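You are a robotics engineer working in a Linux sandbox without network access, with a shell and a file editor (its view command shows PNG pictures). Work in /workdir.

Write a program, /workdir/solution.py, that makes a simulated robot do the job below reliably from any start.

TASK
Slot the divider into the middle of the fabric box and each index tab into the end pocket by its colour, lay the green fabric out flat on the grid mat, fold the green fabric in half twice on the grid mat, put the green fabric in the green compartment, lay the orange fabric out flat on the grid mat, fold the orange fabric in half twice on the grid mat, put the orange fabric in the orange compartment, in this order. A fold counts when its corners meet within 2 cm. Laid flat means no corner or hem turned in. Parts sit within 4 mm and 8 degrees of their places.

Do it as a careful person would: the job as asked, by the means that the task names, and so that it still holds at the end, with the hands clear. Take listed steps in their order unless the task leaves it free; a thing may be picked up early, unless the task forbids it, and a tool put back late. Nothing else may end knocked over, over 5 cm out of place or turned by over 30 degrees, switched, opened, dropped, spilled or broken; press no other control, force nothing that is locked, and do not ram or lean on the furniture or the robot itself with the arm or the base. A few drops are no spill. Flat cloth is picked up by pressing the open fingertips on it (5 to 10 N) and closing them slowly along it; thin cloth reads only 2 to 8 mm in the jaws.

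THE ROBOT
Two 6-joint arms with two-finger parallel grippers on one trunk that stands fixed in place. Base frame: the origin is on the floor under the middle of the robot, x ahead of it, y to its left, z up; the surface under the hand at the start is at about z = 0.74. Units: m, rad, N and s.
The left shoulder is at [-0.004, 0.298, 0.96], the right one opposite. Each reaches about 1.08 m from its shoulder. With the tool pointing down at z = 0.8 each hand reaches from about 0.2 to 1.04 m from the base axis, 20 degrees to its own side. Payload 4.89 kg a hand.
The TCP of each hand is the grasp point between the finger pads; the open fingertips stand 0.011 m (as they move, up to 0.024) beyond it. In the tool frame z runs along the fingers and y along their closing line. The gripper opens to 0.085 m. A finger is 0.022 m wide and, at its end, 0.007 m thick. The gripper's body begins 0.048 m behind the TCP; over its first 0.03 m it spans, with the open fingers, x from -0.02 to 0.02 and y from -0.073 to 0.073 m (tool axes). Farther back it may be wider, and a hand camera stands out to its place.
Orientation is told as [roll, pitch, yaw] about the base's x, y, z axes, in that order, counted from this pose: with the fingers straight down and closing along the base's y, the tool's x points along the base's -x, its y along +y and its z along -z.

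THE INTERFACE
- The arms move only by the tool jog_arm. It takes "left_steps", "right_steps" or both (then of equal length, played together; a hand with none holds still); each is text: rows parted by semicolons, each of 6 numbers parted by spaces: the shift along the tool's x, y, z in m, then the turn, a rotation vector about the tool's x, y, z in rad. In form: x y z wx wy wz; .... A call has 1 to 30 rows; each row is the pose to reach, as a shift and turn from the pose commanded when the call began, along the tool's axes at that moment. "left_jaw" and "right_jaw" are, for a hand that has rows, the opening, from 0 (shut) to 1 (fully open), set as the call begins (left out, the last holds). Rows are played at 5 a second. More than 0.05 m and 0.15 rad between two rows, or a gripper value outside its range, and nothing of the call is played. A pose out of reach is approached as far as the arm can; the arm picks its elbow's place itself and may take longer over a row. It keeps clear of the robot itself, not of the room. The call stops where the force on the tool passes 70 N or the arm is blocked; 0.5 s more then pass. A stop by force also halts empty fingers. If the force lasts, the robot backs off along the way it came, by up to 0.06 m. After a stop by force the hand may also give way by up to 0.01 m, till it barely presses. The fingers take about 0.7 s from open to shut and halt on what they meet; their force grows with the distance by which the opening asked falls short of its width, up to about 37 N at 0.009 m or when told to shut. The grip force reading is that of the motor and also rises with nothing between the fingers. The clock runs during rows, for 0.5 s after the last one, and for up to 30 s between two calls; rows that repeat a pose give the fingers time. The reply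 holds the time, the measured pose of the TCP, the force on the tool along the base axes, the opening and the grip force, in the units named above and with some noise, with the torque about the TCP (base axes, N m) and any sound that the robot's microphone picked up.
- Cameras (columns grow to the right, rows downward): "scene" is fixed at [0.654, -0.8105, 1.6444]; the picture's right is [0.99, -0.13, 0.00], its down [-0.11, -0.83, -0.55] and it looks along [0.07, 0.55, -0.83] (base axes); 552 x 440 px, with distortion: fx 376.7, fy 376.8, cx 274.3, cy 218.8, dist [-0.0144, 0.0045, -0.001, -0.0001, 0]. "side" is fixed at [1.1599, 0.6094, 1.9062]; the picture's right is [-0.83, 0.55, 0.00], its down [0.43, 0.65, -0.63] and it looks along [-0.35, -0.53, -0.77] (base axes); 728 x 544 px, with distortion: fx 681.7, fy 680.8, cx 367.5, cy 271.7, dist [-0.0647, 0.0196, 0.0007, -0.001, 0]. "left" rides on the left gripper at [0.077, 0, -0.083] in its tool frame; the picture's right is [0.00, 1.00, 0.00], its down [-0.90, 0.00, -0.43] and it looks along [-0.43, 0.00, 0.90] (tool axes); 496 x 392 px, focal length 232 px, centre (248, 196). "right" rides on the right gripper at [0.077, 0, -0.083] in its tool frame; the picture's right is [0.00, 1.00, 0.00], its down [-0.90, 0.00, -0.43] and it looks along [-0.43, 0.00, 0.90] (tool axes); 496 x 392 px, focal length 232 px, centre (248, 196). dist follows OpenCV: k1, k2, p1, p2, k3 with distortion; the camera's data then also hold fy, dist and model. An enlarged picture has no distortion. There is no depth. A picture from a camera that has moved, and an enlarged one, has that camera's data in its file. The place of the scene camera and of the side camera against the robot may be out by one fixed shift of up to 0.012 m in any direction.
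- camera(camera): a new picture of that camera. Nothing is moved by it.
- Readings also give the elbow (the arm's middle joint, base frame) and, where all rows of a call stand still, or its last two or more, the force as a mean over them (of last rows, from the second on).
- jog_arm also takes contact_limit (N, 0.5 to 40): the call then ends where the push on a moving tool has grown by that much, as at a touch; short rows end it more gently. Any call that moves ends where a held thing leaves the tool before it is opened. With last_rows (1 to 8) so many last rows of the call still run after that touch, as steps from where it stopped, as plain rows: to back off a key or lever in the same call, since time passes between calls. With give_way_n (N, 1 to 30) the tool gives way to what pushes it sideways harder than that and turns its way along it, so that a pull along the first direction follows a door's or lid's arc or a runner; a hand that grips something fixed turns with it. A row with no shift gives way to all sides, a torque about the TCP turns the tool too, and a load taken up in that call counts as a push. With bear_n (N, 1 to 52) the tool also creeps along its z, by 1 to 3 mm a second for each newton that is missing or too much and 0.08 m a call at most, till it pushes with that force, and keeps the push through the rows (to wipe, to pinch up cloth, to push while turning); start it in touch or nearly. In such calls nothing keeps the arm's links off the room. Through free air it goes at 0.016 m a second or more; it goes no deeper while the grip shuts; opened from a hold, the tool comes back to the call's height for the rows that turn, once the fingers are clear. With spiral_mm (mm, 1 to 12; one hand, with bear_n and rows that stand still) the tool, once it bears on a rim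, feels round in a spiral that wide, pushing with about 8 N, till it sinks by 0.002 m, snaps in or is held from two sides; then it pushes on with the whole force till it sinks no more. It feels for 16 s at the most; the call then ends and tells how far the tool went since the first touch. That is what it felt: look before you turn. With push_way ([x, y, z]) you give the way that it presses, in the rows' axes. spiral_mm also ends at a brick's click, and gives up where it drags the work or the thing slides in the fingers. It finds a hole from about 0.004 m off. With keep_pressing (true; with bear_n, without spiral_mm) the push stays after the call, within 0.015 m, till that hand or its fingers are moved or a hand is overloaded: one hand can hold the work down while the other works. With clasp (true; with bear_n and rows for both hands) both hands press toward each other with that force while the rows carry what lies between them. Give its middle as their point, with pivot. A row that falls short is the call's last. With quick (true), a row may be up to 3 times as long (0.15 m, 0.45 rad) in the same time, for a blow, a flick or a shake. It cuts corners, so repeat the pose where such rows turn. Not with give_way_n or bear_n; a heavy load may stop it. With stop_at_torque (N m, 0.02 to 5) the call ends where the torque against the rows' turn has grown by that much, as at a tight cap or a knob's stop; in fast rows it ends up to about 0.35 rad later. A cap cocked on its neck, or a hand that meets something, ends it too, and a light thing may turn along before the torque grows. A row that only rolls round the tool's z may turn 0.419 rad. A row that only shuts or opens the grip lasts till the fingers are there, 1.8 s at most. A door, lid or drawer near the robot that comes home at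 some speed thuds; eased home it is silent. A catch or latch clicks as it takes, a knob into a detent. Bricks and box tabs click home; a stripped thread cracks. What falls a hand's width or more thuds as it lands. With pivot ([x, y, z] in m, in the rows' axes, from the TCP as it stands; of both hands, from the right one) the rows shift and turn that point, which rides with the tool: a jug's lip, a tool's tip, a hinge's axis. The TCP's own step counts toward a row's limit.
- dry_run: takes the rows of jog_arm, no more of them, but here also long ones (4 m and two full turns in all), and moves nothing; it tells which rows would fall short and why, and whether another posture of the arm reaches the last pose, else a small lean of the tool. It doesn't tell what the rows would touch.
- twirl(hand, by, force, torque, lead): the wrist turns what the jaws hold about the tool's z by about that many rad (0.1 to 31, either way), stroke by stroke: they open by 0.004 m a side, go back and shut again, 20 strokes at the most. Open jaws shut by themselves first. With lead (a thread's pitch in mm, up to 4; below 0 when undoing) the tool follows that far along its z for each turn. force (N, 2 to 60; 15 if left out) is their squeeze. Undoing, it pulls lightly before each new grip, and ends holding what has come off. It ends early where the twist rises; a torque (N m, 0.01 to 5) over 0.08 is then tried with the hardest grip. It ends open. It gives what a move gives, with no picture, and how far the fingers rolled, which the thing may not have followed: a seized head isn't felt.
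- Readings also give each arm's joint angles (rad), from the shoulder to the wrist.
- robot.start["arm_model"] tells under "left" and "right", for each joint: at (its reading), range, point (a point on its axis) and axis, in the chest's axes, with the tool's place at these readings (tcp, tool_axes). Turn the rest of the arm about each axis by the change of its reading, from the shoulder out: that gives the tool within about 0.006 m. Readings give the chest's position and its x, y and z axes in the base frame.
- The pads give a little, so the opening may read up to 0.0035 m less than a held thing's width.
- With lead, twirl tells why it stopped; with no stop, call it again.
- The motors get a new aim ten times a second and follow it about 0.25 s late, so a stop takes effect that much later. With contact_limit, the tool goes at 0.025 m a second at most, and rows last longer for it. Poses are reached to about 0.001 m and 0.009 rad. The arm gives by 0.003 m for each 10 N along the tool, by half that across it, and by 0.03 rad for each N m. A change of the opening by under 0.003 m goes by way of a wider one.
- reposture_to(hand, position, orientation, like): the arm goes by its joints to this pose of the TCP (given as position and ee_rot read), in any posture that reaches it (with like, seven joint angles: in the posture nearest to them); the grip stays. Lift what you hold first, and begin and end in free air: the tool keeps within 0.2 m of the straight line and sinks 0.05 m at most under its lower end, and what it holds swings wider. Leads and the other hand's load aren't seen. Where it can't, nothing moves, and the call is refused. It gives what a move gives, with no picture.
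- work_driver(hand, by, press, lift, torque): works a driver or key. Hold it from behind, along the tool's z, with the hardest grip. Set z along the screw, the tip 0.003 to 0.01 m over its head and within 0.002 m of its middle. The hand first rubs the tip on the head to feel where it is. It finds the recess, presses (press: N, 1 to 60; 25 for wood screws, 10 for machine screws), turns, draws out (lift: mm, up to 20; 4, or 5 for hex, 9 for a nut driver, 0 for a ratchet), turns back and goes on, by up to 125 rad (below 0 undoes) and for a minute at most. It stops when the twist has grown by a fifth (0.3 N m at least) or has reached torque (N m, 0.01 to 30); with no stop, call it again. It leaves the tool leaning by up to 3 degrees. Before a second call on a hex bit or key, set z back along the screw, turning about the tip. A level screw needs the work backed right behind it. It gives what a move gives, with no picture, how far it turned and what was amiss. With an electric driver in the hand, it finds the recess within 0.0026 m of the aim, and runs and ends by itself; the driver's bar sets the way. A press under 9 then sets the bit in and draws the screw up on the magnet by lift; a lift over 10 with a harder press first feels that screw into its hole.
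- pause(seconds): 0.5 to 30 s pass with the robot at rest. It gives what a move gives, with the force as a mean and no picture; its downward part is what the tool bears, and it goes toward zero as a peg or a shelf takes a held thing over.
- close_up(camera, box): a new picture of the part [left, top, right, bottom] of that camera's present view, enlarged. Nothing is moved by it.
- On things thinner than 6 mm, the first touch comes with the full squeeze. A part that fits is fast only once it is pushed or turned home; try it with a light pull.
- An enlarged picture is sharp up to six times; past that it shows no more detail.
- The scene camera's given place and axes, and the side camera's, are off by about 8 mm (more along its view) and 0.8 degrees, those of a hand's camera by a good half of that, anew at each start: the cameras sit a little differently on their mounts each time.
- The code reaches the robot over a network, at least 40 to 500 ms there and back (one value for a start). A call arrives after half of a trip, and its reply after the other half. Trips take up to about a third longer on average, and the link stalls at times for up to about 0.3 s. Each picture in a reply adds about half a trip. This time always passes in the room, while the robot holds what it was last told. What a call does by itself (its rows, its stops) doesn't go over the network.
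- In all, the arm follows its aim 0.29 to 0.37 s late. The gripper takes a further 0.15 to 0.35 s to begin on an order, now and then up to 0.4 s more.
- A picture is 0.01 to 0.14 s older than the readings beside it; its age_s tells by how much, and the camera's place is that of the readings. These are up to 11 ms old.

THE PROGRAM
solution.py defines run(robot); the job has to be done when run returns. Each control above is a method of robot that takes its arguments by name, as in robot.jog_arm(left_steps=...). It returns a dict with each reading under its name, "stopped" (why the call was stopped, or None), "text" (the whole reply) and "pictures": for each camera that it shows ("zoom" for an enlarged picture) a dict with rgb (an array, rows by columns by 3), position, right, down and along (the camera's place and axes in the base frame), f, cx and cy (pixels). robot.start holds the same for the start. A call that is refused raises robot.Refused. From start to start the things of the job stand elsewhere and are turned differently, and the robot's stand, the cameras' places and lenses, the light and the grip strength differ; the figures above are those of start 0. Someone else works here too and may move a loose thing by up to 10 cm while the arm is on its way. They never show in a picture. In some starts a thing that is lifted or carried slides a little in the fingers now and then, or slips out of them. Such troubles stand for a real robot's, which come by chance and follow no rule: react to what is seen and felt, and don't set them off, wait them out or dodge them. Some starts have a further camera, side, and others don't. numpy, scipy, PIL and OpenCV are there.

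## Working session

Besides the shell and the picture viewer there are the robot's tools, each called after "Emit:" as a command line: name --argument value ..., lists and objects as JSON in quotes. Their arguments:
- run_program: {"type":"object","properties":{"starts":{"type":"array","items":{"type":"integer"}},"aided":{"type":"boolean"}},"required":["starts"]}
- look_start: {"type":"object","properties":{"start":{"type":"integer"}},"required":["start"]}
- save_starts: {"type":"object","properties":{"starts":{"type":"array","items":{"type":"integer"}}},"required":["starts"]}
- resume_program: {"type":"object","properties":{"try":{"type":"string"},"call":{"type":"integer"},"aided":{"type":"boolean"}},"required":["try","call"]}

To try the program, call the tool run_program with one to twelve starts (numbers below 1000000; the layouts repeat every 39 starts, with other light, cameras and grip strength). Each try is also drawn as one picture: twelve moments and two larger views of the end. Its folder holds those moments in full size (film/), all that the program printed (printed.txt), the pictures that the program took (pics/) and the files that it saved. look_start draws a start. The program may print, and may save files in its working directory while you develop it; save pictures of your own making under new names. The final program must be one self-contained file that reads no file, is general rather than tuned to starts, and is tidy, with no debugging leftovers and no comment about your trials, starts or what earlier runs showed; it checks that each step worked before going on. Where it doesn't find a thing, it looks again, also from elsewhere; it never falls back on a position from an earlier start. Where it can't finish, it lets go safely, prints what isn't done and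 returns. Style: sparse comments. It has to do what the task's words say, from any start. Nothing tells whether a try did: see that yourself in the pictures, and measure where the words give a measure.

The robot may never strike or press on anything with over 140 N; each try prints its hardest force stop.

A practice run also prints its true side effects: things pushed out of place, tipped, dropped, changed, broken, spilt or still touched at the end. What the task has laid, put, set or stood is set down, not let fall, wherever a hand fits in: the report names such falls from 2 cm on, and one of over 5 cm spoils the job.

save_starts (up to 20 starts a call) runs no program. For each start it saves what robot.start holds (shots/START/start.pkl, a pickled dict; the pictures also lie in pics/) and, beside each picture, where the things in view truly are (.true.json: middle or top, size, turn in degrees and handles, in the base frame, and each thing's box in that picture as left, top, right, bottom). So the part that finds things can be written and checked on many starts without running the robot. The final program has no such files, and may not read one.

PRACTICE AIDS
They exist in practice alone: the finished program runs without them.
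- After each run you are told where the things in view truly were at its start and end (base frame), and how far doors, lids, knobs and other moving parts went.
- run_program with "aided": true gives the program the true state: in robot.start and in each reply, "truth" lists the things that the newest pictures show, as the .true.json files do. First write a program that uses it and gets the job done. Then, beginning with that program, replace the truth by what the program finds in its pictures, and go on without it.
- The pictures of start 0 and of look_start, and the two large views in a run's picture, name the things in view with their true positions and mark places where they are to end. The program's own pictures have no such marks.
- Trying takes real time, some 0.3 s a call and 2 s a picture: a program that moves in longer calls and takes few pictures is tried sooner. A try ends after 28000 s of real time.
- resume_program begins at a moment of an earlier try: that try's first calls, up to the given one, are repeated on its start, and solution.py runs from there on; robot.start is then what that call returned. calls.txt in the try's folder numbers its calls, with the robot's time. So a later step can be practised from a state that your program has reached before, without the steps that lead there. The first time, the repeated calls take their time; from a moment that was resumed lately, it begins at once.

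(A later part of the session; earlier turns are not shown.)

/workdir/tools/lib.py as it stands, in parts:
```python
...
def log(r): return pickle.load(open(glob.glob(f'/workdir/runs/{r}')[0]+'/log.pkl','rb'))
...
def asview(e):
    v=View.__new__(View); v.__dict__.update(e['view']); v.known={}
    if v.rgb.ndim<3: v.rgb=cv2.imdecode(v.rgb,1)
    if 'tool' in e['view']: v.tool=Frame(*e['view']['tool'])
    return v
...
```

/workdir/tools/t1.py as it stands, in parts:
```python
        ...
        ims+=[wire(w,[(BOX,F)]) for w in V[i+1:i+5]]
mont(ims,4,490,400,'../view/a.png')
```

Emit:
run_program --starts '[140,141,142,143,144,145,146,147,148,149,150,151]' --aided true

```text
start 140: the program ran to its end; ended at 807 s after 456 calls; force stops 0; side effects: none; picture: runs/029_start140/film.png
truly, at the start (base frame, m): divider middle [1.003, -0.222, 0.779], turned -98.0 degrees; green index tab middle [0.952, -0.265, 0.774], turned -98.0 degrees; orange index tab middle [0.966, -0.166, 0.774], turned -98.0 degrees; green fabric middle [0.62, -0.487, 0.755]; grid mat top [0.725, -0.226, 0.74], turned -99.0 degrees; green compartment top [0.719, 0.069, 0.746], turned -99.0 degrees; orange fabric middle [0.807, -0.548, 0.756]; orange compartment top [0.891, 0.042, 0.746], turned -99.0 degrees; fabric box middle [0.805, 0.055, 0.765], turned -99.0 degrees
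truly, at the end (base frame, m): divider middle [1.003, -0.222, 0.779], turned -98.0 degrees; green index tab middle [0.952, -0.265, 0.774], turned -98.0 degrees; orange index tab middle [0.966, -0.166, 0.774], turned -98.0 degrees; green fabric middle [0.719, 0.065, 0.749]; grid mat top [0.725, -0.226, 0.74], turned -99.0 degrees; green compartment top [0.719, 0.071, 0.746], turned -98.0 degrees; orange fabric middle [0.892, 0.051, 0.751]; orange compartment top [0.891, 0.046, 0.746], turned -98.0 degrees; fabric box middle [0.805, 0.059, 0.765], turned -98.0 degrees; hat bobble middle [0.576, 0.332, 0.749], turned -99.0 degrees; doll bodice middle [0.655, 0.319, 0.758], turned -119.0 degrees; divider block middle [0.981, -0.219, 0.75], turned -98.0 degrees; doll hat middle [0.743, 0.3, 0.748], turned -99.0 degrees; doll shoe middle [0.596, 0.419, 0.747], turned -129.0 degrees; striped doll stocking middle [0.677, 0.397, 0.758], turned -99.0 degrees

start 141: the program ran to its end; ended at 738 s after 361 calls; force stops 0; side effects: none; picture: runs/029_start141/film.png
truly, at the start (base frame, m): divider middle [0.976, -0.211, 0.779], turned -133.0 degrees; green index tab middle [0.91, -0.218, 0.774], turned -133.0 degrees; orange index tab middle [0.977, -0.144, 0.774], turned -133.0 degrees; green fabric middle [0.621, -0.487, 0.755]; grid mat top [0.725, -0.226, 0.74], turned -99.0 degrees; green compartment top [0.719, 0.069, 0.746], turned -99.0 degrees; orange fabric middle [0.807, -0.548, 0.756]; orange compartment top [0.891, 0.042, 0.746], turned -99.0 degrees; fabric box middle [0.805, 0.055, 0.765], turned -99.0 degrees; yellow doll t-shirt middle [0.694, -0.855, 0.761]; doll bodice middle [0.655, 0.319, 0.758], turned -119.0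 degrees
truly, at the end (base frame, m): divider middle [0.976, -0.211, 0.779], turned -133.0 degrees; green index tab middle [0.91, -0.218, 0.774], turned -133.0 degrees; orange index tab middle [0.977, -0.144, 0.774], turned -133.0 degrees; green fabric middle [0.667, -0.192, 0.745]; grid mat top [0.725, -0.226, 0.74], turned -99.0 degrees; green compartment top [0.719, 0.069, 0.746], turned -99.0 degrees; orange fabric middle [0.807, -0.548, 0.756]; orange compartment top [0.891, 0.042, 0.746], turned -99.0 degrees; hat bobble middle [0.576, 0.332, 0.749], turned -99.0 degrees; doll bodice middle [0.655, 0.319, 0.758], turned -119.0 degrees; doll hat middle [0.743, 0.3, 0.748], turned -99.0 degrees; fabric box middle [0.805, 0.055, 0.765], turned -99.0 degrees; doll shoe middle [0.596, 0.419, 0.747], turned -129.0 degrees; striped doll stocking middle [0.677, 0.397, 0.758], turned -99.0 degrees; divider block middle [0.96, -0.196, 0.75], turned -133.0 degrees

start 142: the program ran to its end; ended at 826 s after 408 calls; force stops 0; side effects: none; picture: runs/029_start142/film.png
truly, at the start (base frame, m): divider middle [1.001, -0.23, 0.779], turned -72.0 degrees; green index tab middle [0.974, -0.291, 0.774], turned -72.0 degrees; orange index tab middle [0.943, -0.196, 0.774], turned -72.0 degrees; green fabric middle [0.62, -0.487, 0.755]; grid mat top [0.725, -0.226, 0.74], turned -99.0 degrees; green compartment top [0.719, 0.069, 0.746], turned -99.0 degrees; orange fabric middle [0.807, -0.548, 0.756]; orange compartment top [0.891, 0.042, 0.746], turned -99.0 degrees; fabric box middle [0.805, 0.055, 0.765], turned -99.0 degrees; doll bodice middle [0.655, 0.319, 0.758], turned -119.0 degrees; hat bobble middle [0.576, 0.332,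 0.749], turned -99.0 degrees; doll hat middle [0.743, 0.3, 0.748], turned -99.0 degrees
truly, at the end (base frame, m): divider middle [1.001, -0.23, 0.779], turned -72.0 degrees; green index tab middle [0.974, -0.291, 0.774], turned -72.0 degrees; orange index tab middle [0.943, -0.196, 0.774], turned -72.0 degrees; green fabric middle [0.719, 0.063, 0.749]; grid mat top [0.725, -0.226, 0.74], turned -99.0 degrees; green compartment top [0.719, 0.069, 0.746], turned -99.0 degrees; orange fabric middle [0.659, -0.198, 0.756]; orange compartment top [0.891, 0.042, 0.746], turned -99.0 degrees; hat bobble middle [0.576, 0.332, 0.749], turned -99.0 degrees; doll bodice middle [0.655, 0.319, 0.758], turned -119.0 degrees; doll hat middle [0.743, 0.3, 0.748], turned -99.0 degrees; fabric box middle [0.805, 0.055, 0.765], turned -99.0 degrees; doll shoe middle [0.596, 0.419, 0.747], turned -129.0 degrees; striped doll stocking middle [0.677, 0.397, 0.758], turned -99.0 degrees

start 143: the program ran to its end; ended at 736 s after 341 calls; force stops 0; side effects: none; picture: runs/029_start143/film.png
truly, at the start (base frame, m): divider middle [0.986, -0.192, 0.779], turned -116.0 degrees; green index tab middle [0.925, -0.218, 0.774], turned -116.0 degrees; orange index tab middle [0.969, -0.128, 0.774], turned -116.0 degrees; green fabric middle [0.62, -0.487, 0.755]; grid mat top [0.725, -0.226, 0.74], turned -99.0 degrees; green compartment top [0.719, 0.069, 0.746], turned -99.0 degrees; orange fabric middle [0.807, -0.548, 0.756]; orange compartment top [0.891, 0.042, 0.746], turned -99.0 degrees; fabric box middle [0.805, 0.055, 0.765], turned -99.0 degrees; doll bodice middle [0.655, 0.319, 0.758], turned -119.0 degrees; hat bobble middle [0.576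, 0.332, 0.749], turned -99.0 degrees; doll hat middle [0.743, 0.3, 0.748], turned -99.0 degrees
truly, at the end (base frame, m): divider middle [0.986, -0.192, 0.779], turned -116.0 degrees; green index tab middle [0.925, -0.218, 0.774], turned -116.0 degrees; orange index tab middle [0.969, -0.128, 0.774], turned -116.0 degrees; green fabric middle [0.722, 0.071, 0.751]; grid mat top [0.725, -0.226, 0.74], turned -99.0 degrees; green compartment top [0.719, 0.071, 0.746], turned -99.0 degrees; orange fabric middle [0.684, -0.261, 0.752]; orange compartment top [0.891, 0.043, 0.746], turned -99.0 degrees; hat bobble middle [0.576, 0.332, 0.749], turned -99.0 degrees; doll bodice middle [0.655, 0.319, 0.758], turned -119.0 degrees; doll hat middle [0.743, 0.3, 0.748], turned -99.0 degrees; fabric box middle [0.805, 0.057, 0.765], turned -99.0 degrees; doll shoe middle [0.596, 0.419, 0.747], turned -129.0 degrees; striped doll stocking middle [0.677, 0.397, 0.758], turned -99.0 degrees; divider block middle [0.966, -0.182, 0.75], turned -116.0 degrees

start 144: the program ran to its end; ended at 758 s after 444 calls; force stops 0; side effects: none; picture: runs/029_start144/film.png
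truly, at the start (base frame, m): divider middle [0.978, -0.236, 0.779], turned -96.0 degrees; green index tab middle [0.929, -0.281, 0.774], turned -96.0 degrees; orange index tab middle [0.939, -0.182, 0.774], turned -96.0 degrees; green fabric middle [0.621, -0.487, 0.755]; grid mat top [0.725, -0.226, 0.74], turned -99.0 degrees; green compartment top [0.719, 0.069, 0.746], turned -99.0 degrees; orange fabric middle [0.807, -0.548, 0.756]; orange compartment top [0.891, 0.042, 0.746], turned -99.0 degrees; fabric box middle [0.805, 0.055, 0.765], turned -99.0 degrees; doll bodice middle [0.655, 0.319, 0.758], turned -119.0 degrees; doll hat middle [0.743, 0.3, 0.748], turned -99.0 degrees; hat bobble middle [0.576, 0.332, 0.749], turned -99.0 degrees; striped doll stocking middle [0.677, 0.397, 0.758], turned -99.0 degrees; doll flounce middle [0.761, 0.383, 0.747], turned -99.0 degrees; doll shoe middle [0.596, 0.419, 0.747], turned -129.0 degrees; yellow doll t-shirt middle [0.694, -0.855, 0.761]
truly, at the end (base frame, m): divider middle [0.978, -0.236, 0.779], turned -96.0 degrees; green index tab middle [0.929, -0.281, 0.774], turned -96.0 degrees; orange index tab middle [0.939, -0.182, 0.774], turned -96.0 degrees; green fabric middle [0.648, -0.247, 0.744]; grid mat top [0.725, -0.226, 0.74], turned -99.0 degrees; green compartment top [0.719, 0.069, 0.746], turned -99.0 degrees; orange fabric middle [0.807, -0.548, 0.756]; orange compartment top [0.891, 0.042, 0.746], turned -99.0 degrees; hat bobble middle [0.576, 0.332, 0.749], turned -99.0 degrees; doll bodice middle [0.655, 0.319, 0.758], turned -119.0 degrees; doll hat middle [0.743, 0.3, 0.748], turned -99.0 degrees; fabric box middle [0.805, 0.055, 0.765], turned -99.0 degrees; doll shoe middle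 [0.596, 0.419, 0.747], turned -129.0 degrees; striped doll stocking middle [0.677, 0.397, 0.758], turned -99.0 degrees; divider block middle [0.956, -0.234, 0.75], turned -96.0 degrees

start 145: the program ran to its end; ended at 1011 s after 491 calls; force stops 0; side effects: none; picture: runs/029_start145/film.png
truly, at the start (base frame, m): divider middle [0.981, -0.265, 0.779], turned -83.0 degrees; green index tab middle [0.944, -0.32, 0.774], turned -83.0 degrees; orange index tab middle [0.931, -0.221, 0.774], turned -83.0 degrees; green fabric middle [0.62, -0.487, 0.755]; grid mat top [0.725, -0.226, 0.74], turned -99.0 degrees; green compartment top [0.719, 0.069, 0.746], turned -99.0 degrees; orange fabric middle [0.807, -0.548, 0.756]; orange compartment top [0.891, 0.042, 0.746], turned -99.0 degrees; fabric box middle [0.805, 0.055, 0.765], turned -99.0 degrees; doll bodice middle [0.655, 0.319, 0.758], turned -119.0 degrees; hat bobble middle [0.576, 0.332, 0.749], turned -99.0 degrees; doll hat middle [0.743, 0.3, 0.748], turned -99.0 degrees
truly, at the end (base frame, m): divider middle [0.981, -0.265, 0.779], turned -83.0 degrees; green index tab middle [0.944, -0.32, 0.774], turned -83.0 degrees; orange index tab middle [0.931, -0.221, 0.774], turned -83.0 degrees; green fabric middle [0.716, 0.07, 0.751]; grid mat top [0.725, -0.226, 0.74], turned -99.0 degrees; green compartment top [0.719, 0.069, 0.746], turned -99.0 degrees; orange fabric middle [0.705, -0.228, 0.748]; orange compartment top [0.891, 0.042, 0.746], turned -99.0 degrees; hat bobble middle [0.576, 0.332, 0.749], turned -99.0 degrees; doll bodice middle [0.655, 0.319, 0.758], turned -119.0 degrees; doll hat middle [0.743, 0.3, 0.748], turned -99.0 degrees; fabric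 box middle [0.805, 0.055, 0.765], turned -99.0 degrees; doll shoe middle [0.596, 0.419, 0.747], turned -129.0 degrees; divider block middle [0.959, -0.268, 0.75], turned -83.0 degrees; striped doll stocking middle [0.677, 0.397, 0.758], turned -99.0 degrees

start 146: the program ran to its end; ended at 722 s after 380 calls; force stops 0; side effects: none; picture: runs/029_start146/film.png
truly, at the start (base frame, m): divider middle [0.947, -0.285, 0.779], turned -114.0 degrees; green index tab middle [0.886, -0.313, 0.774], turned -114.0 degrees; orange index tab middle [0.927, -0.221, 0.774], turned -114.0 degrees; green fabric middle [0.621, -0.487, 0.755]; grid mat top [0.725, -0.226, 0.74], turned -99.0 degrees; green compartment top [0.719, 0.069, 0.746], turned -99.0 degrees; orange fabric middle [0.807, -0.548, 0.756]; orange compartment top [0.891, 0.042, 0.746], turned -99.0 degrees; fabric box middle [0.805, 0.055, 0.765], turned -99.0 degrees; doll bodice middle [0.655, 0.319, 0.758], turned -119.0 degrees; doll hat middle [0.743, 0.3, 0.748], turned -99.0 degrees; hat bobble middle [0.576, 0.332, 0.749], turned -99.0 degrees
truly, at the end (base frame, m): divider middle [0.947, -0.285, 0.779], turned -114.0 degrees; green index tab middle [0.886, -0.313, 0.774], turned -114.0 degrees; orange index tab middle [0.927, -0.221, 0.774], turned -114.0 degrees; green fabric middle [0.721, 0.065, 0.749]; grid mat top [0.725, -0.226, 0.74], turned -99.0 degrees; green compartment top [0.719, 0.069, 0.746], turned -99.0 degrees; orange fabric middle [0.729, -0.229, 0.742]; orange compartment top [0.891, 0.042, 0.746], turned -99.0 degrees; hat bobble middle [0.576, 0.332, 0.749], turned -99.0 degrees; doll bodice middle [0.655, 0.319, 0.758], turned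 -119.0 degrees; divider block middle [0.927, -0.276, 0.75], turned -114.0 degrees; doll hat middle [0.743, 0.3, 0.748], turned -99.0 degrees; fabric box middle [0.805, 0.055, 0.765], turned -99.0 degrees; doll shoe middle [0.596, 0.419, 0.747], turned -129.0 degrees; striped doll stocking middle [0.677, 0.397, 0.758], turned -99.0 degrees

start 147: the program ran to its end; ended at 723 s after 418 calls; force stops 0; side effects: none; picture: runs/029_start147/film.png
truly, at the start (base frame, m): divider middle [0.947, -0.305, 0.779], turned -93.0 degrees; green index tab middle [0.901, -0.353, 0.774], turned -93.0 degrees; orange index tab middle [0.905, -0.253, 0.774], turned -93.0 degrees; green fabric middle [0.62, -0.487, 0.755]; grid mat top [0.725, -0.226, 0.74], turned -99.0 degrees; green compartment top [0.719, 0.069, 0.746], turned -99.0 degrees; orange fabric middle [0.807, -0.548, 0.756]; orange compartment top [0.891, 0.042, 0.746], turned -99.0 degrees; fabric box middle [0.805, 0.055, 0.765], turned -99.0 degrees; doll bodice middle [0.655, 0.319, 0.758], turned -119.0 degrees; doll hat middle [0.743, 0.3, 0.748], turned -99.0 degrees; hat bobble middle [0.576, 0.332, 0.749], turned -99.0 degrees; striped doll stocking middle [0.677, 0.397, 0.758], turned -99.0 degrees; doll flounce middle [0.761, 0.383, 0.747], turned -99.0 degrees
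truly, at the end (base frame, m): divider middle [0.947, -0.305, 0.779], turned -93.0 degrees; green index tab middle [0.901, -0.353, 0.774], turned -93.0 degrees; orange index tab middle [0.904, -0.253, 0.774], turned -93.0 degrees; green fabric middle [0.719, 0.066, 0.75]; grid mat top [0.725, -0.226, 0.74], turned -99.0 degrees; green compartment top [0.719, 0.069, 0.746], turned -99.0 degrees; orange fabric middle [0.709, -0.273, 0.742]; orange compartment top [0.891, 0.042, 0.746], turned -99.0 degrees; hat bobble middle [0.576, 0.332, 0.749], turned -99.0 degrees; doll bodice middle [0.655, 0.319, 0.758], turned -119.0 degrees; divider block middle [0.925, -0.304, 0.75], turned -93.0 degrees; doll hat middle [0.743, 0.3, 0.748], turned -99.0 degrees; fabric box middle [0.805, 0.055, 0.765], turned -99.0 degrees; doll shoe middle [0.596, 0.419, 0.747], turned -129.0 degrees; striped doll stocking middle [0.677, 0.397, 0.758], turned -99.0 degrees

start 148: the program ran to its end; ended at 987 s after 569 calls; force stops 1, the hardest at 70 N; side effects: none; picture: runs/029_start148/film.png
truly, at the start (base frame, m): divider middle [1.007, -0.194, 0.779], turned -138.0 degrees; green index tab middle [0.94, -0.195, 0.774], turned -138.0 degrees; orange index tab middle [1.014, -0.127, 0.774], turned -138.0 degrees; green fabric middle [0.62, -0.487, 0.755]; grid mat top [0.725, -0.226, 0.74], turned -99.0 degrees; green compartment top [0.719, 0.069, 0.746], turned -99.0 degrees; orange fabric middle [0.807, -0.548, 0.756]; orange compartment top [0.891, 0.042, 0.746], turned -99.0 degrees; doll head middle [0.611, 0.523, 0.756], turned -69.0 degrees; doll shoe middle [0.596, 0.419, 0.747], turned -129.0 degrees; hat bobble middle [0.576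, 0.332, 0.749], turned -99.0 degrees; doll shoe middle [0.629, 0.628, 0.747], turned -74.0 degrees; striped doll stocking middle [0.677, 0.397, 0.758], turned -99.0 degrees; doll bodice middle [0.655, 0.319, 0.758], turned -119.0 degrees; striped doll stocking middle [0.713, 0.624, 0.758], turned -99.0 degrees; doll plinth middle [0.735, 0.504, 0.783], turned -99.0 degrees
truly, at the end (base frame, m): divider middle [1.007, -0.194, 0.779], turned -138.0 degrees; green index tab middle [0.94, -0.195, 0.774], turned -138.0 degrees; orange index tab middle [1.014, -0.127, 0.774], turned -138.0 degrees; green fabric middle [0.715, 0.066, 0.749]; grid mat top [0.725, -0.226, 0.74], turned -99.0 degrees; green compartment top [0.72, 0.071, 0.746], turned -99.0 degrees; orange fabric middle [0.898, 0.042, 0.752]; orange compartment top [0.892, 0.044, 0.746], turned -99.0 degrees; fabric box middle [0.806, 0.058, 0.765], turned -99.0 degrees; divider block middle [0.992, -0.177, 0.75], turned -138.0 degrees; hat bobble middle [0.576, 0.332, 0.749], turned -99.0 degrees; doll bodice middle [0.655, 0.319, 0.758], turned -119.0 degrees; doll hat middle [0.743, 0.3, 0.748], turned -99.0 degrees; doll shoe middle [0.596, 0.419, 0.747], turned -129.0 degrees; striped doll stocking middle [0.677, 0.397, 0.758], turned -99.0 degrees

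start 149: the program ran to its end; ended at 988 s after 503 calls; force stops 0; side effects: none; picture: runs/029_start149/film.png
truly, at the start (base frame, m): divider middle [0.953, -0.295, 0.779], turned -118.0 degrees; green index tab middle [0.891, -0.319, 0.774], turned -118.0 degrees; orange index tab middle [0.938, -0.23, 0.774], turned -118.0 degrees; green fabric middle [0.621, -0.487, 0.755]; grid mat top [0.725, -0.226, 0.74], turned -99.0 degrees; green compartment top [0.719, 0.069, 0.746], turned -99.0 degrees; orange fabric middle [0.807, -0.548, 0.756]; orange compartment top [0.891, 0.042, 0.746], turned -99.0 degrees; fabric box middle [0.805, 0.055, 0.765], turned -99.0 degrees
truly, at the end (base frame, m): divider middle [0.953, -0.295, 0.779], turned -118.0 degrees; green index tab middle [0.89, -0.318, 0.774], turned -118.0 degrees; orange index tab middle [0.937, -0.23, 0.774], turned -118.0 degrees; green fabric middle [0.719, 0.074, 0.75]; grid mat top [0.725, -0.226, 0.74], turned -99.0 degrees; green compartment top [0.719, 0.069, 0.746], turned -99.0 degrees; orange fabric middle [0.896, 0.034, 0.75]; orange compartment top [0.891, 0.042, 0.746], turned -99.0 degrees; fabric box middle [0.805, 0.055, 0.765], turned -99.0 degrees; hat bobble middle [0.576, 0.332, 0.749], turned -99.0 degrees; doll bodice middle [0.655, 0.319, 0.758], turned -119.0 degrees; doll hat middle [0.743, 0.3, 0.748], turned -99.0 degrees; divider block middle [0.934, -0.285, 0.75], turned -118.0 degrees; doll shoe middle [0.596, 0.419, 0.747], turned -129.0 degrees; striped doll stocking middle [0.677, 0.397, 0.758], turned -99.0 degrees

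start 150: the program ran to its end; ended at 779 s after 451 calls; force stops 0; side effects: none; picture: runs/029_start150/film.png
truly, at the start (base frame, m): divider middle [0.966, -0.216, 0.779], turned -91.0 degrees; green index tab middle [0.921, -0.265, 0.774], turned -91.0 degrees; orange index tab middle [0.923, -0.165, 0.774], turned -91.0 degrees; green fabric middle [0.62, -0.487, 0.755]; grid mat top [0.725, -0.226, 0.74], turned -99.0 degrees; green compartment top [0.719, 0.069, 0.746], turned -99.0 degrees; orange fabric middle [0.807, -0.548, 0.756]; orange compartment top [0.891, 0.042, 0.746], turned -99.0 degrees; fabric box middle [0.805, 0.055, 0.765], turned -99.0 degrees; doll bodice middle [0.655, 0.319, 0.758], turned -119.0 degrees; hat bobble middle [0.576, 0.332, 0.749], turned -99.0 degrees; doll hat middle [0.743, 0.3, 0.748], turned -99.0 degrees
truly, at the end (base frame, m): divider middle [0.962, -0.219, 0.779], turned -94.0 degrees; green index tab middle [0.914, -0.265, 0.774], turned -94.0 degrees; orange index tab middle [0.921, -0.166, 0.774], turned -94.0 degrees; green fabric middle [0.721, 0.066, 0.75]; grid mat top [0.725, -0.226, 0.74], turned -99.0 degrees; green compartment top [0.719, 0.069, 0.746], turned -99.0 degrees; orange fabric middle [0.747, -0.159, 0.748]; orange compartment top [0.891, 0.042, 0.746], turned -99.0 degrees; hat bobble middle [0.576, 0.332, 0.749], turned -99.0 degrees; doll bodice middle [0.655, 0.319, 0.758], turned -119.0 degrees; divider block middle [0.939, -0.217, 0.75], turned -94.0 degrees; doll hat middle [0.743, 0.3, 0.748], turned -99.0 degrees; fabric box middle [0.805, 0.055, 0.765], turned -99.0 degrees; doll shoe middle [0.596, 0.419, 0.747], turned -129.0 degrees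; striped doll stocking middle [0.677, 0.397, 0.758], turned -99.0 degrees

start 151: the program ran to its end; ended at 836 s after 507 calls; force stops 0; side effects: none; picture: runs/029_start151/film.png
truly, at the start (base frame, m): divider middle [0.947, -0.293, 0.779], turned -91.0 degrees; green index tab middle [0.902, -0.343, 0.774], turned -91.0 degrees; orange index tab middle [0.903, -0.243, 0.774], turned -91.0 degrees; green fabric middle [0.621, -0.487, 0.755]; grid mat top [0.725, -0.226, 0.74], turned -99.0 degrees; green compartment top [0.719, 0.069, 0.746], turned -99.0 degrees; orange fabric middle [0.807, -0.548, 0.756]; orange compartment top [0.891, 0.042, 0.746], turned -99.0 degrees; fabric box middle [0.805, 0.055, 0.765], turned -99.0 degrees; doll bodice middle [0.655, 0.319, 0.758], turned -119.0 degrees; hat bobble middle [0.576, 0.332, 0.749], turned -99.0 degrees; doll hat middle [0.743, 0.3, 0.748], turned -99.0 degrees
truly, at the end (base frame, m): divider middle [0.947, -0.293, 0.779], turned -91.0 degrees; green index tab middle [0.902, -0.343, 0.774], turned -91.0 degrees; orange index tab middle [0.902, -0.243, 0.774], turned -91.0 degrees; green fabric middle [0.724, 0.062, 0.752]; grid mat top [0.725, -0.226, 0.74], turned -99.0 degrees; green compartment top [0.719, 0.069, 0.746], turned -99.0 degrees; orange fabric middle [0.899, 0.031, 0.751]; orange compartment top [0.891, 0.042, 0.746], turned -99.0 degrees; fabric box middle [0.805, 0.055, 0.765], turned -99.0 degrees; hat bobble middle [0.576, 0.332, 0.749], turned -99.0 degrees; doll bodice middle [0.655, 0.319, 0.758], turned -119.0 degrees; doll hat middle [0.743, 0.3, 0.748], turned -99.0 degrees; divider block middle [0.925, -0.293, 0.75], turned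 -91.0 degrees; doll shoe middle [0.596, 0.419, 0.747], turned -129.0 degrees; striped doll stocking middle [0.677, 0.397, 0.758], turned -99.0 degrees
```

```bash
cd /workdir; for d in runs/029_*; do echo $d; grep -E "FOLD|JUT|CLAMP|STOW|TROUBLE|LOST|TIME|DONE|Error|OFF| w " $d/notes.txt | cut -c1-170; done
```

```text
runs/029_start140
[121 225 #29] FOLD1 green [116. 120.] [ 6.  0.  6. 14.] True
[121 225 #29] JUT 15.0 seen 17.6 [-0.19   0.044  0.   ] 0.030
[129 238 #32] CLAMP 2.2 None [-0.7 -0.1 -0.9]
[144 256 #40] FOLD2 green [174. 125. 119. 122. 119.] [ 1.  5.  2. 17.] True
[152 275 #41] STOWNIP 13/-0.7/0.040 9/0.6/0.049 7/0.9/0.061 7/1.4/0.096 14/1.4/0.099
[153 276 #41] w 3.7
[165 296 #46] STOWED green [174. 123. 117. 126. 123.] (array([ 1., -9.,  4.]), array([-0., -8.,  7.]), 0.761) [123. 125.] 0.96 True
[184 325 #51] TROUBLE the pinch missed the orange fabric
[306 572 #72] FOLD1 orange [118. 119.] [ 4.  7. 10. 18.] True
[332 619 #74] OFF right 0.0093 0.007 None
[349 643 #76] OFF right 0.0109 0.014 None
[400 718 #82] OFF right 0.0228 0.007 stopped in row 3 (right hand): the held thing left the tool; the commanded pose is now the measured one
[414 734 #87] FOLD1 orange [ 93. 109.] [ 6.  4. 24. 20.] False
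[421 753 #87] NIPFOLD -11/-0.8/0.032 -5/0.4/0.039 -5/0.6/0.056 -0/0.9/0.087 5/0.9/0.105
[436 771 #94] FOLD2 orange [171. 123. 113. 125. 117.] [ 7. 11.  9. 30.] True
[444 786 #95] STOWNIP 13/-0.4/0.040 2/0.4/0.051 8/1.0/0.065 5/1.3/0.101 12/1.3/0.107
[445 787 #95] w 8.1
[457 807 #100] STOWED orange [172. 124. 123. 118. 115.] (array([2., 2., 6.]), array([ 1., -6.,  9.]), 0.776) [125. 127.] 0.89 True
[457 807 #100] ALL DONE
runs/029_start141
[41 85 #14] TROUBLE the pinch missed the green fabric
[96 202 #24] TROUBLE the green fabric is out of reach
[102 209 #27] TROUBLE the green fabric is out of reach
[108 218 #30] TROUBLE the green fabric is out of reach
[141 275 #39] FOLD1 green [116. 115.] [ 4.  3.  8. 16.] True
[150 300 #39] OFF right 0.0108 0.012 None
[201 395 #45] OFF right 0.0087 0.005 None
[249 480 #54] FOLD1 green [114. 114.] [ 4.  5. 15. 30.] True
[256 497 #54] NIPFOLD -9/-0.5/0.031 -8/0.2/0.038 0/0.9/0.054 0/1.2/0.089 4/1.0/0.103
[271 521 #61] FOLD2 green [186. 122. 114. 110. 163.] [-2. 64. 14. 30.] False
[288 565 #61] OFF left 0.0086 0.005 None
[362 738 #73] TIME UP
runs/029_start142
[96 210 #23] FOLD1 green [118. 118.] [16.  3.  5. 11.] True
[96 210 #23] JUT 19.9 seen 24.3 [-0.19   0.042  0.   ] 0.045
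[104 226 #26] CLAMP 1.7 None [ 1.   0.6 -0.4]
[119 248 #34] FOLD2 green [173. 123. 121. 122. 115.] [ 2.  4.  6. 20.] True
[127 266 #35] STOWNIP 11/-0.3/0.044 13/0.5/0.047 12/0.9/0.071 11/1.3/0.098 15/1.7/0.107
[128 267 #35] w 3.2
[140 290 #40] STOWED green [173. 118. 121. 121. 122.] (array([ 2., -6.,  4.]), array([-0., -6.,  6.]), 0.766) [125. 125.] 0.92 True
[236 502 #57] FOLD1 orange [121. 111.] [ 6.  2.  4. 15.] True
[279 580 #61] OFF right 0.0207 0.014 stopped in row 3 (right hand): the held thing left the tool; the commanded pose is now the measured one
[344 691 #72] FOLD1 orange [111. 115.] [ 9.  0.  7. 13.] True
[351 708 #72] NIPFOLD -7/-0.8/0.031 -4/0.4/0.038 -1/0.6/0.054 -1/0.9/0.093 10/0.8/0.105
[366 732 #79] FOLD2 orange [169. 119. 116. 117. 123.] [ 2.  3.  4. 30.] True
[375 755 #80] STOWNIP 5/0.0/0.044 8/0.4/0.051 10/1.2/0.065 9/1.5/0.101 10/1.4/0.108
[376 757 #80] w 2.1
[394 791 #88] STOWED orange [182. 117. 131. 135.  93.] (array([  5., -27.,  12.]), array([  9., -15.,  10.]), 0.808) [121. 141.] 0.76 False
[409 826 #91] TIME UP
runs/029_start143
[136 297 #32] FOLD1 green [108. 107.] [ 7.  1. 11. 15.] True
[136 297 #32] JUT 24.9 seen 27.1 [-0.19   0.045  0.   ] -0.033
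[144 312 #35] CLAMP 1.9 None [-0.2 -0.5 -0.4]
[159 334 #43] FOLD2 green [173. 124. 120. 106. 125.] [ 5.  6. 10. 31.] True
[167 351 #44] STOWNIP 10/-0.3/0.042 4/0.5/0.049 16/1.5/0.067 6/1.4/0.094 3/1.7/0.098
[168 353 #44] w 2.3
[180 378 #49] STOWED green [168. 118. 107. 131. 116.] (array([ 0., -2.,  7.]), array([2., 0., 8.]), 0.772) [122. 127.] 0.91 True
[199 414 #54] TROUBLE the pinch missed the orange fabric
[342 736 #75] TIME UP
runs/029_start144
[57 102 #17] OFF left 0.0082 0.007 None
[61 112 #17] OFF left 0.0088 0.005 stopped in row 2 (left hand): the held thing left the tool; the commanded pose is now the measured one
[61 112 #17] OFF right 0.0067 0.005 stopped in row 2 (left hand): the held thing left the tool; the commanded pose is now the measured one
[66 119 #17] TROUBLE the pinch missed the green fabric
[162 276 #33] FOLD1 green [113. 127.] [13. 15. 10. 20.] True
[188 314 #35] OFF right 0.0085 0.008 None
[239 381 #41] OFF right 0.0129 0.011 None
[256 407 #43] OFF right 0.0082 0.006 None
[270 424 #48] FOLD1 green [ 91. 128.] [25. 11.  9. 30.] False
[277 441 #48] NIPFOLD 18/-1.5/0.040 -8/0.0/0.035 -9/0.5/0.056 -7/0.6/0.089 5/0.6/0.105
[292 458 #55] FOLD2 green [173. 126. 130. 123. 110.] [ 8. 12.  5. 30.] True
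[300 472 #56] STOWNIP 5/-0.4/0.043 2/0.3/0.054 12/0.9/0.067 10/1.3/0.101 14/1.1/0.110
[301 474 #56] w 3.3
[319 500 #64] STOWED green [167. 132. 107. 130. 106.] (array([-13.,  -2.,   9.]), array([ 0., -5., 10.]), 0.774) [133. 139.] 0.82 False
[423 713 #82] FOLD1 green [110. 104.] [ 1.  2. 16. 19.] False
[440 755 #82] OFF right 0.0086 0.004 None
[444 758 #84] OFF right 0.0082 0.006 None
[445 758 #85] TIME UP
runs/029_start145
[96 205 #23] FOLD1 green [118. 122.] [ 6.  4.  9. 13.] True
[96 205 #23] JUT 10.4 seen 19.5 [-0.19   0.045  0.   ] -0.011
[104 219 #26] CLAMP 2.5 None [ 0.2 -0.5  0. ]
[119 240 #34] FOLD2 green [174. 121. 117. 130. 119.] [-0. 10.  7. 24.] True
[127 260 #35] STOWNIP 13/-0.4/0.042 3/0.3/0.050 10/1.1/0.066 8/1.5/0.099 13/1.1/0.103
[128 261 #35] w 8.2
[140 282 #40] STOWED green [169. 110. 132. 115. 109.] (array([-6.,  1.,  6.]), array([-8., -2., 11.]), 0.778) [125. 132.] 0.86 True
[159 321 #45] TROUBLE the pinch missed the orange fabric
[197 405 #52] TROUBLE the orange fabric is not in the fingers
[339 733 #76] FOLD1 orange [119. 107.] [ 3.  8.  9. 15.] True
[365 779 #78] OFF right 0.0099 0.007 None
[382 811 #80] OFF right 0.0113 0.011 None
[399 842 #82] OFF right 0.0103 0.008 stopped in row 3 (right hand): the held thing left the tool; the commanded pose is now the measured one
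[416 874 #84] OFF right 0.0129 0.023 None
[433 903 #86] OFF right 0.0081 0.008 None
[447 921 #91] FOLD1 orange [108. 122.] [ 4. 18. 15. 14.] False
[454 937 #91] NIPFOLD -8/-0.6/0.035 -6/0.1/0.040 -3/0.6/0.057 -2/1.1/0.094 -2/0.9/0.103
[469 958 #98] FOLD2 orange [178. 111. 115. 112. 146.] [ 6. 30. 15. 30.] False
[492 1011 #101] TIME UP
runs/029_start146
[123 248 #29] FOLD1 green [114. 120.] [ 8.  3.  8. 15.] True
[123 248 #29] JUT 13.5 seen 17.1 [-0.19   0.049  0.   ] -0.012
[131 262 #32] CLAMP 1.8 None [-0.6  0.1  0. ]
[146 281 #40] FOLD2 green [173. 125. 122. 112. 123.] [ 2.  6.  5. 30.] True
[154 296 #41] STOWNIP 6/-0.5/0.042 4/0.0/0.049 8/0.5/0.063 10/0.9/0.100 11/1.4/0.108
[155 297 #41] w 4.0
[167 318 #46] STOWED green [171. 122. 118. 119. 120.] (array([ 2., -4.,  2.]), array([ 2., -5.,  4.]), 0.764) [125. 130.] 0.90 True
[187 353 #51] TROUBLE the pinch missed the orange fabric
[381 722 #81] TIME UP
runs/029_start147
[112 203 #26] FOLD1 green [109. 115.] [ 4.  4.  6. 13.] True
[121 218 #26] OFF right 0.0121 0.017 None
[138 241 #28] OFF right 0.0094 0.009 None
[172 292 #32] OFF right 0.0081 0.003 None
[189 316 #34] OFF right 0.0124 0.011 None
[220 357 #41] FOLD1 green [107.  94.] [26.  3. 10. 18.] False
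[227 375 #41] NIPFOLD -5/-0.6/0.031 -10/0.1/0.035 -3/0.7/0.052 5/0.9/0.094 6/1.0/0.096
[242 394 #48] FOLD2 green [168. 123. 116. 114. 112.] [ 5.  9.  7. 31.] True
[250 408 #49] STOWNIP 1/-0.2/0.044 10/0.5/0.049 4/1.0/0.068 6/1.3/0.103 9/1.5/0.110
[251 409 #49] w 4.2
[263 428 #54] STOWED green [174. 123. 123. 121. 115.] (array([-1., -4.,  5.]), array([-2., -3.,  6.]), 0.768) [122. 123.] 0.94 True
[264 432 #54] OFF right 0.0081 0.004 None
[419 723 #77] TIME UP
runs/029_start148
[97 170 #27] FOLD1 green [120. 117.] [13.  3.  5. 12.] True
[97 170 #27] JUT 25.2 seen 23.7 [-0.19   0.045  0.   ] 0.036
[105 182 #30] CLAMP 1.9 None [ 0.6  0.  -0.1]
[120 201 #38] FOLD2 green [171. 122. 115. 121. 119.] [ 2.  2.  3. 20.] True
[128 215 #39] STOWNIP 1/-0.4/0.040 4/0.5/0.047 8/1.1/0.059 8/1.5/0.094 13/1.7/0.103
[129 216 #39] w 7.6
[141 236 #44] STOWED green [171. 123. 111. 128. 121.] (array([-3., -7.,  5.]), array([-4., -7.,  7.]), 0.764) [123. 124.] 0.91 True
[206 368 #56] TROUBLE the orange fabric is not in the fingers
[419 767 #86] FOLD1 orange [ 99. 104.] [ 7. 11. 14. 13.] True
[428 784 #86] OFF right 0.0109 0.009 None
[442 803 #88] OFF right 0.0019 0.040 stopped in row 3 (right hand): the force on the tool passed its limit at 70 N (the readings are from after the stop); the commanded p
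[445 807 #88] OFF right 0.0095 0.005 None
[479 856 #92] OFF right 0.0084 0.006 None
[496 882 #94] OFF right 0.0165 0.007 stopped in row 3 (right hand): the held thing left the tool; the commanded pose is now the measured one
[527 920 #101] FOLD1 orange [101. 101.] [ 5.  6. 12. 14.] True
[534 934 #101] NIPFOLD -11/-0.7/0.032 -9/0.1/0.040 -5/0.8/0.054 -5/0.9/0.091 8/0.7/0.103
[549 952 #108] FOLD2 orange [175. 120. 102. 127. 127.] [ 9.  8.  9. 22.] True
[557 965 #109] STOWNIP 14/-0.2/0.047 9/0.6/0.050 10/1.5/0.068 10/1.6/0.099 10/1.6/0.108
[558 966 #109] w 5.8
[570 987 #114] STOWED orange [177. 123. 129. 104. 116.] (array([10., -4.,  8.]), array([11., -9., 15.]), 0.773) [118. 133.] 0.82 True
[570 987 #114] ALL DONE
runs/029_start149
[111 228 #26] FOLD1 green [117. 110.] [ 8.  3.  6. 11.] True
[111 228 #26] JUT 19.8 seen 22.7 [-0.19   0.044  0.   ] -0.023
[119 244 #29] CLAMP 2.1 None [-0.2 -0.1  0.4]
[134 265 #37] FOLD2 green [174. 121. 123. 123. 123.] [-1.  7.  4. 19.] True
[142 282 #38] STOWNIP 4/0.0/0.044 2/0.6/0.050 11/1.1/0.065 12/1.5/0.101 14/2.4/0.113
[143 283 #38] w 3.9
[155 306 #43] STOWED green [171. 121. 121. 122. 117.] (array([-2.,  4.,  5.]), array([-3.,  4.,  8.]), 0.762) [124. 125.] 0.95 True
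[174 340 #48] TROUBLE the pinch missed the orange fabric
[353 719 #78] FOLD1 orange [111. 116.] [ 2.  3.  6. 18.] True
[362 743 #78] OFF right 0.0124 0.013 None
[413 828 #84] OFF right 0.0081 0.006 None
[430 857 #86] OFF right 0.0113 0.016 None
[461 906 #93] FOLD1 orange [119. 117.] [15. -0. 14. 21.] True
[468 921 #93] NIPFOLD -9/-0.5/0.033 -4/0.0/0.035 2/0.6/0.058 11/0.9/0.094 7/0.8/0.105
[483 945 #100] FOLD2 orange [166. 124. 120. 111. 108.] [12.  4.  6. 24.] True
[491 962 #101] STOWNIP 8/-0.2/0.044 -2/0.4/0.049 11/1.5/0.068 5/1.6/0.101 11/1.6/0.108
[492 964 #101] w 3.0
[504 988 #106] STOWED orange [171. 121. 106. 124. 118.] (array([ 8., -9.,  5.]), array([ 9., -8.,  5.]), 0.767) [115. 119.] 0.83 True
[504 988 #106] ALL DONE
runs/029_start150
[94 175 #23] FOLD1 green [115. 118.] [ 4.  4. 12. 12.] True
[137 237 #27] OFF right 0.0124 0.019 None
[154 261 #29] OFF right 0.0081 0.003 None
[171 289 #31] OFF right 0.0121 0.012 None
[188 312 #33] OFF right 0.0090 0.007 None
[202 327 #38] FOLD1 green [110. 111.] [20.  2. 11. 14.] False
[209 345 #38] NIPFOLD -4/-0.6/0.031 -9/0.3/0.039 -3/0.7/0.054 -0/0.9/0.087 -2/1.0/0.094
[224 363 #45] FOLD2 green [168. 123. 121. 116. 112.] [ 5.  4.  7. 30.] True
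[232 382 #46] STOWNIP 2/-0.5/0.045 8/0.6/0.052 10/1.2/0.068 13/1.4/0.100 9/1.4/0.105
[233 383 #46] w 3.1
[245 402 #51] STOWED green [173. 123. 119. 121. 120.] (array([ 2., -3.,  6.]), array([ 1., -3.,  6.]), 0.769) [121. 124.] 0.93 True
[264 429 #56] TROUBLE the pinch missed the orange fabric
[406 701 #80] FOLD1 orange [119. 129.] [ 5. 13. 13. 16.] True
[406 701 #80] JUT 12.0 seen 23.8 [-0.19   0.048  0.   ] 0.018
[414 713 #83] CLAMP 1.6 None [0.5 0.  0.1]
[429 730 #91] FOLD2 orange [179. 132. 115. 122. 130.] [ 0. 18.  6. 30.] False
[452 779 #94] TIME UP
runs/029_start151
[123 220 #29] FOLD1 green [113. 126.] [ 8. 11. 12. 13.] True
[123 220 #29] JUT 17.1 seen 21.1 [-0.189  0.05   0.   ] 0.001
[131 232 #32] CLAMP 2.1 None [-0.5  0.5  0.3]
[146 249 #40] FOLD2 green [176. 130. 123. 107. 132.] [-5. 15.  9. 30.] True
[154 266 #41] STOWNIP 6/-0.2/0.044 5/0.4/0.051 9/1.0/0.068 4/1.6/0.091 -1/1.9/0.101
[155 267 #41] w 8.5
[157 269 #42] OFF left 0.0869 0.079 stopped in row 4 (left hand): the held thing left the tool; the commanded pose is now the measured one
[157 269 #42] TROUBLE the green fabric is not in the fingers
[166 284 #46] STOWED green [175. 124. 126. 105. 133.] (array([  37., -245.,    0.]), array([  38., -244.,    2.]), 0.764) [0. 0.] 0.00 False
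[172 291 #49] FOLD2 green [175. 124. 126. 105. 133.] [ 2. 14.  8. 30.] True
[180 310 #50] STOWNIP 2/-0.1/0.040 2/0.5/0.047 12/0.9/0.061 5/1.5/0.093 5/1.4/0.103
[181 311 #50] w 2.4
[193 331 #55] STOWED green [174. 106. 132. 121. 122.] (array([ 3., -6.,  7.]), array([  3., -10.,  11.]), 0.782) [128. 135.] 0.85 True
[212 360 #60] TROUBLE the pinch missed the orange fabric
[357 622 #85] FOLD1 orange [118. 119.] [ 4.  1.  5. 15.] True
[366 638 #85] OFF right 0.0114 0.011 None
[383 660 #87] OFF right 0.0095 0.008 None
[417 704 #91] OFF right 0.0214 0.003 stopped in row 3 (right hand): the held thing left the tool; the commanded pose is now the measured one
[434 725 #93] OFF right 0.0118 0.014 None
[451 752 #95] OFF right 0.0233 0.008 stopped in row 3 (right hand): the held thing left the tool; the commanded pose is now the measured one
[465 767 #100] FOLD1 orange [119. 100.] [ 1.  2. 13. 17.] True
[472 785 #100] NIPFOLD -9/-0.5/0.033 -8/0.4/0.040 -3/0.8/0.054 -1/1.2/0.093 2/0.8/0.103
[487 803 #107] FOLD2 orange [167. 123. 116. 120. 110.] [ 4.  8.  8. 30.] True
[495 816 #108] STOWNIP 9/-0.2/0.042 8/0.4/0.051 11/1.2/0.064 2/1.2/0.105 10/1.2/0.108
[496 817 #108] w 10.0
[508 836 #113] STOWED orange [170. 111. 123. 132. 115.] (array([ 9., -9.,  6.]), array([ 6., -6.,  7.]), 0.767) [119. 132.] 0.87 True
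[508 836 #113] ALL DONE
```

```bash
cd /workdir/tools; cat logmont.py | head -20; cat > s29.py <<'E'
from lib import *
tags=sys.argv[1].split(','); ims=[]; W=int(os.environ.get('W',300))
for n in sys.argv[2:]:
    n,*k=n.split(':'); k=int(k[0]) if k else 0
    L=log(os.environ.get('RUN','029')+'_start'+n)
    for t in tags:
        es=[e for e in L if e['tag']==t]
        if len(es)<=k: ims.append(np.zeros((W*4//5,W,3),np.uint8)); continue
        v=asview(es[k]); im=v.rgb
        if v.R[2,1]>0: im=im[::-1,::-1]
        h,w=im.shape[:2]; c=min(h,w*4//5); im=im[(h-c)//2:(h+c)//2,(w-c*5//4)//2:(w+c*5//4)//2]
        im=cv2.resize(im,(W,W*4//5),interpolation=cv2.INTER_AREA); cv2.putText(im,n+' '+t,(3,14),0,.45,(255,255,0),1); ims.append(im)
C=int(os.environ.get('C',len(tags))); ims+=[0*ims[0]]*(-len(ims)%C)
cv2.imwrite('../view/a.png',np.vstack([np.hstack(ims[i:i+C]) for i in range(0,len(ims),C)])[...,::-1])
E
C=4 W=380 python3 s29.py b0,b1,b2,b3,b4,b5,b6,b7 140 151
```

```text
import sys,pickle,numpy as np
from PIL import Image, ImageDraw
def mont(ims,cols,w,h,out,labels=None):
    W=Image.new('RGB',(w*cols,h*((len(ims)+cols-1)//cols)))
    for k,i in enumerate(ims):
        i=Image.fromarray(i); s=min(w/i.size[0],h/i.size[1]); i=i.resize((int(i.size[0]*s),int(i.size[1]*s)),Image.LANCZOS)
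        if labels: ImageDraw.Draw(i).text((2,2),str(labels[k]),fill=(255,255,0))
        W.paste(i,(w*(k%cols),h*(k//cols)))
    W.save(out)
if __name__=='__main__':
    out,cols,w,h,tags=sys.argv[1],int(sys.argv[2]),int(sys.argv[3]),int(sys.argv[4]),sys.argv[5].split(',')
    ims=[];L=[]
    for r in sys.argv[6:]:
        for k,e in enumerate(pickle.load(open(r+'/log.pkl','rb'))):
            if tags==['all'] or e['tag'] in tags: ims.append(e['pic']['rgb']);L.append('%s %d %s'%(r.split('start')[-1],k,e['tag']))
    mont(ims,cols,w,h,out,L)
```

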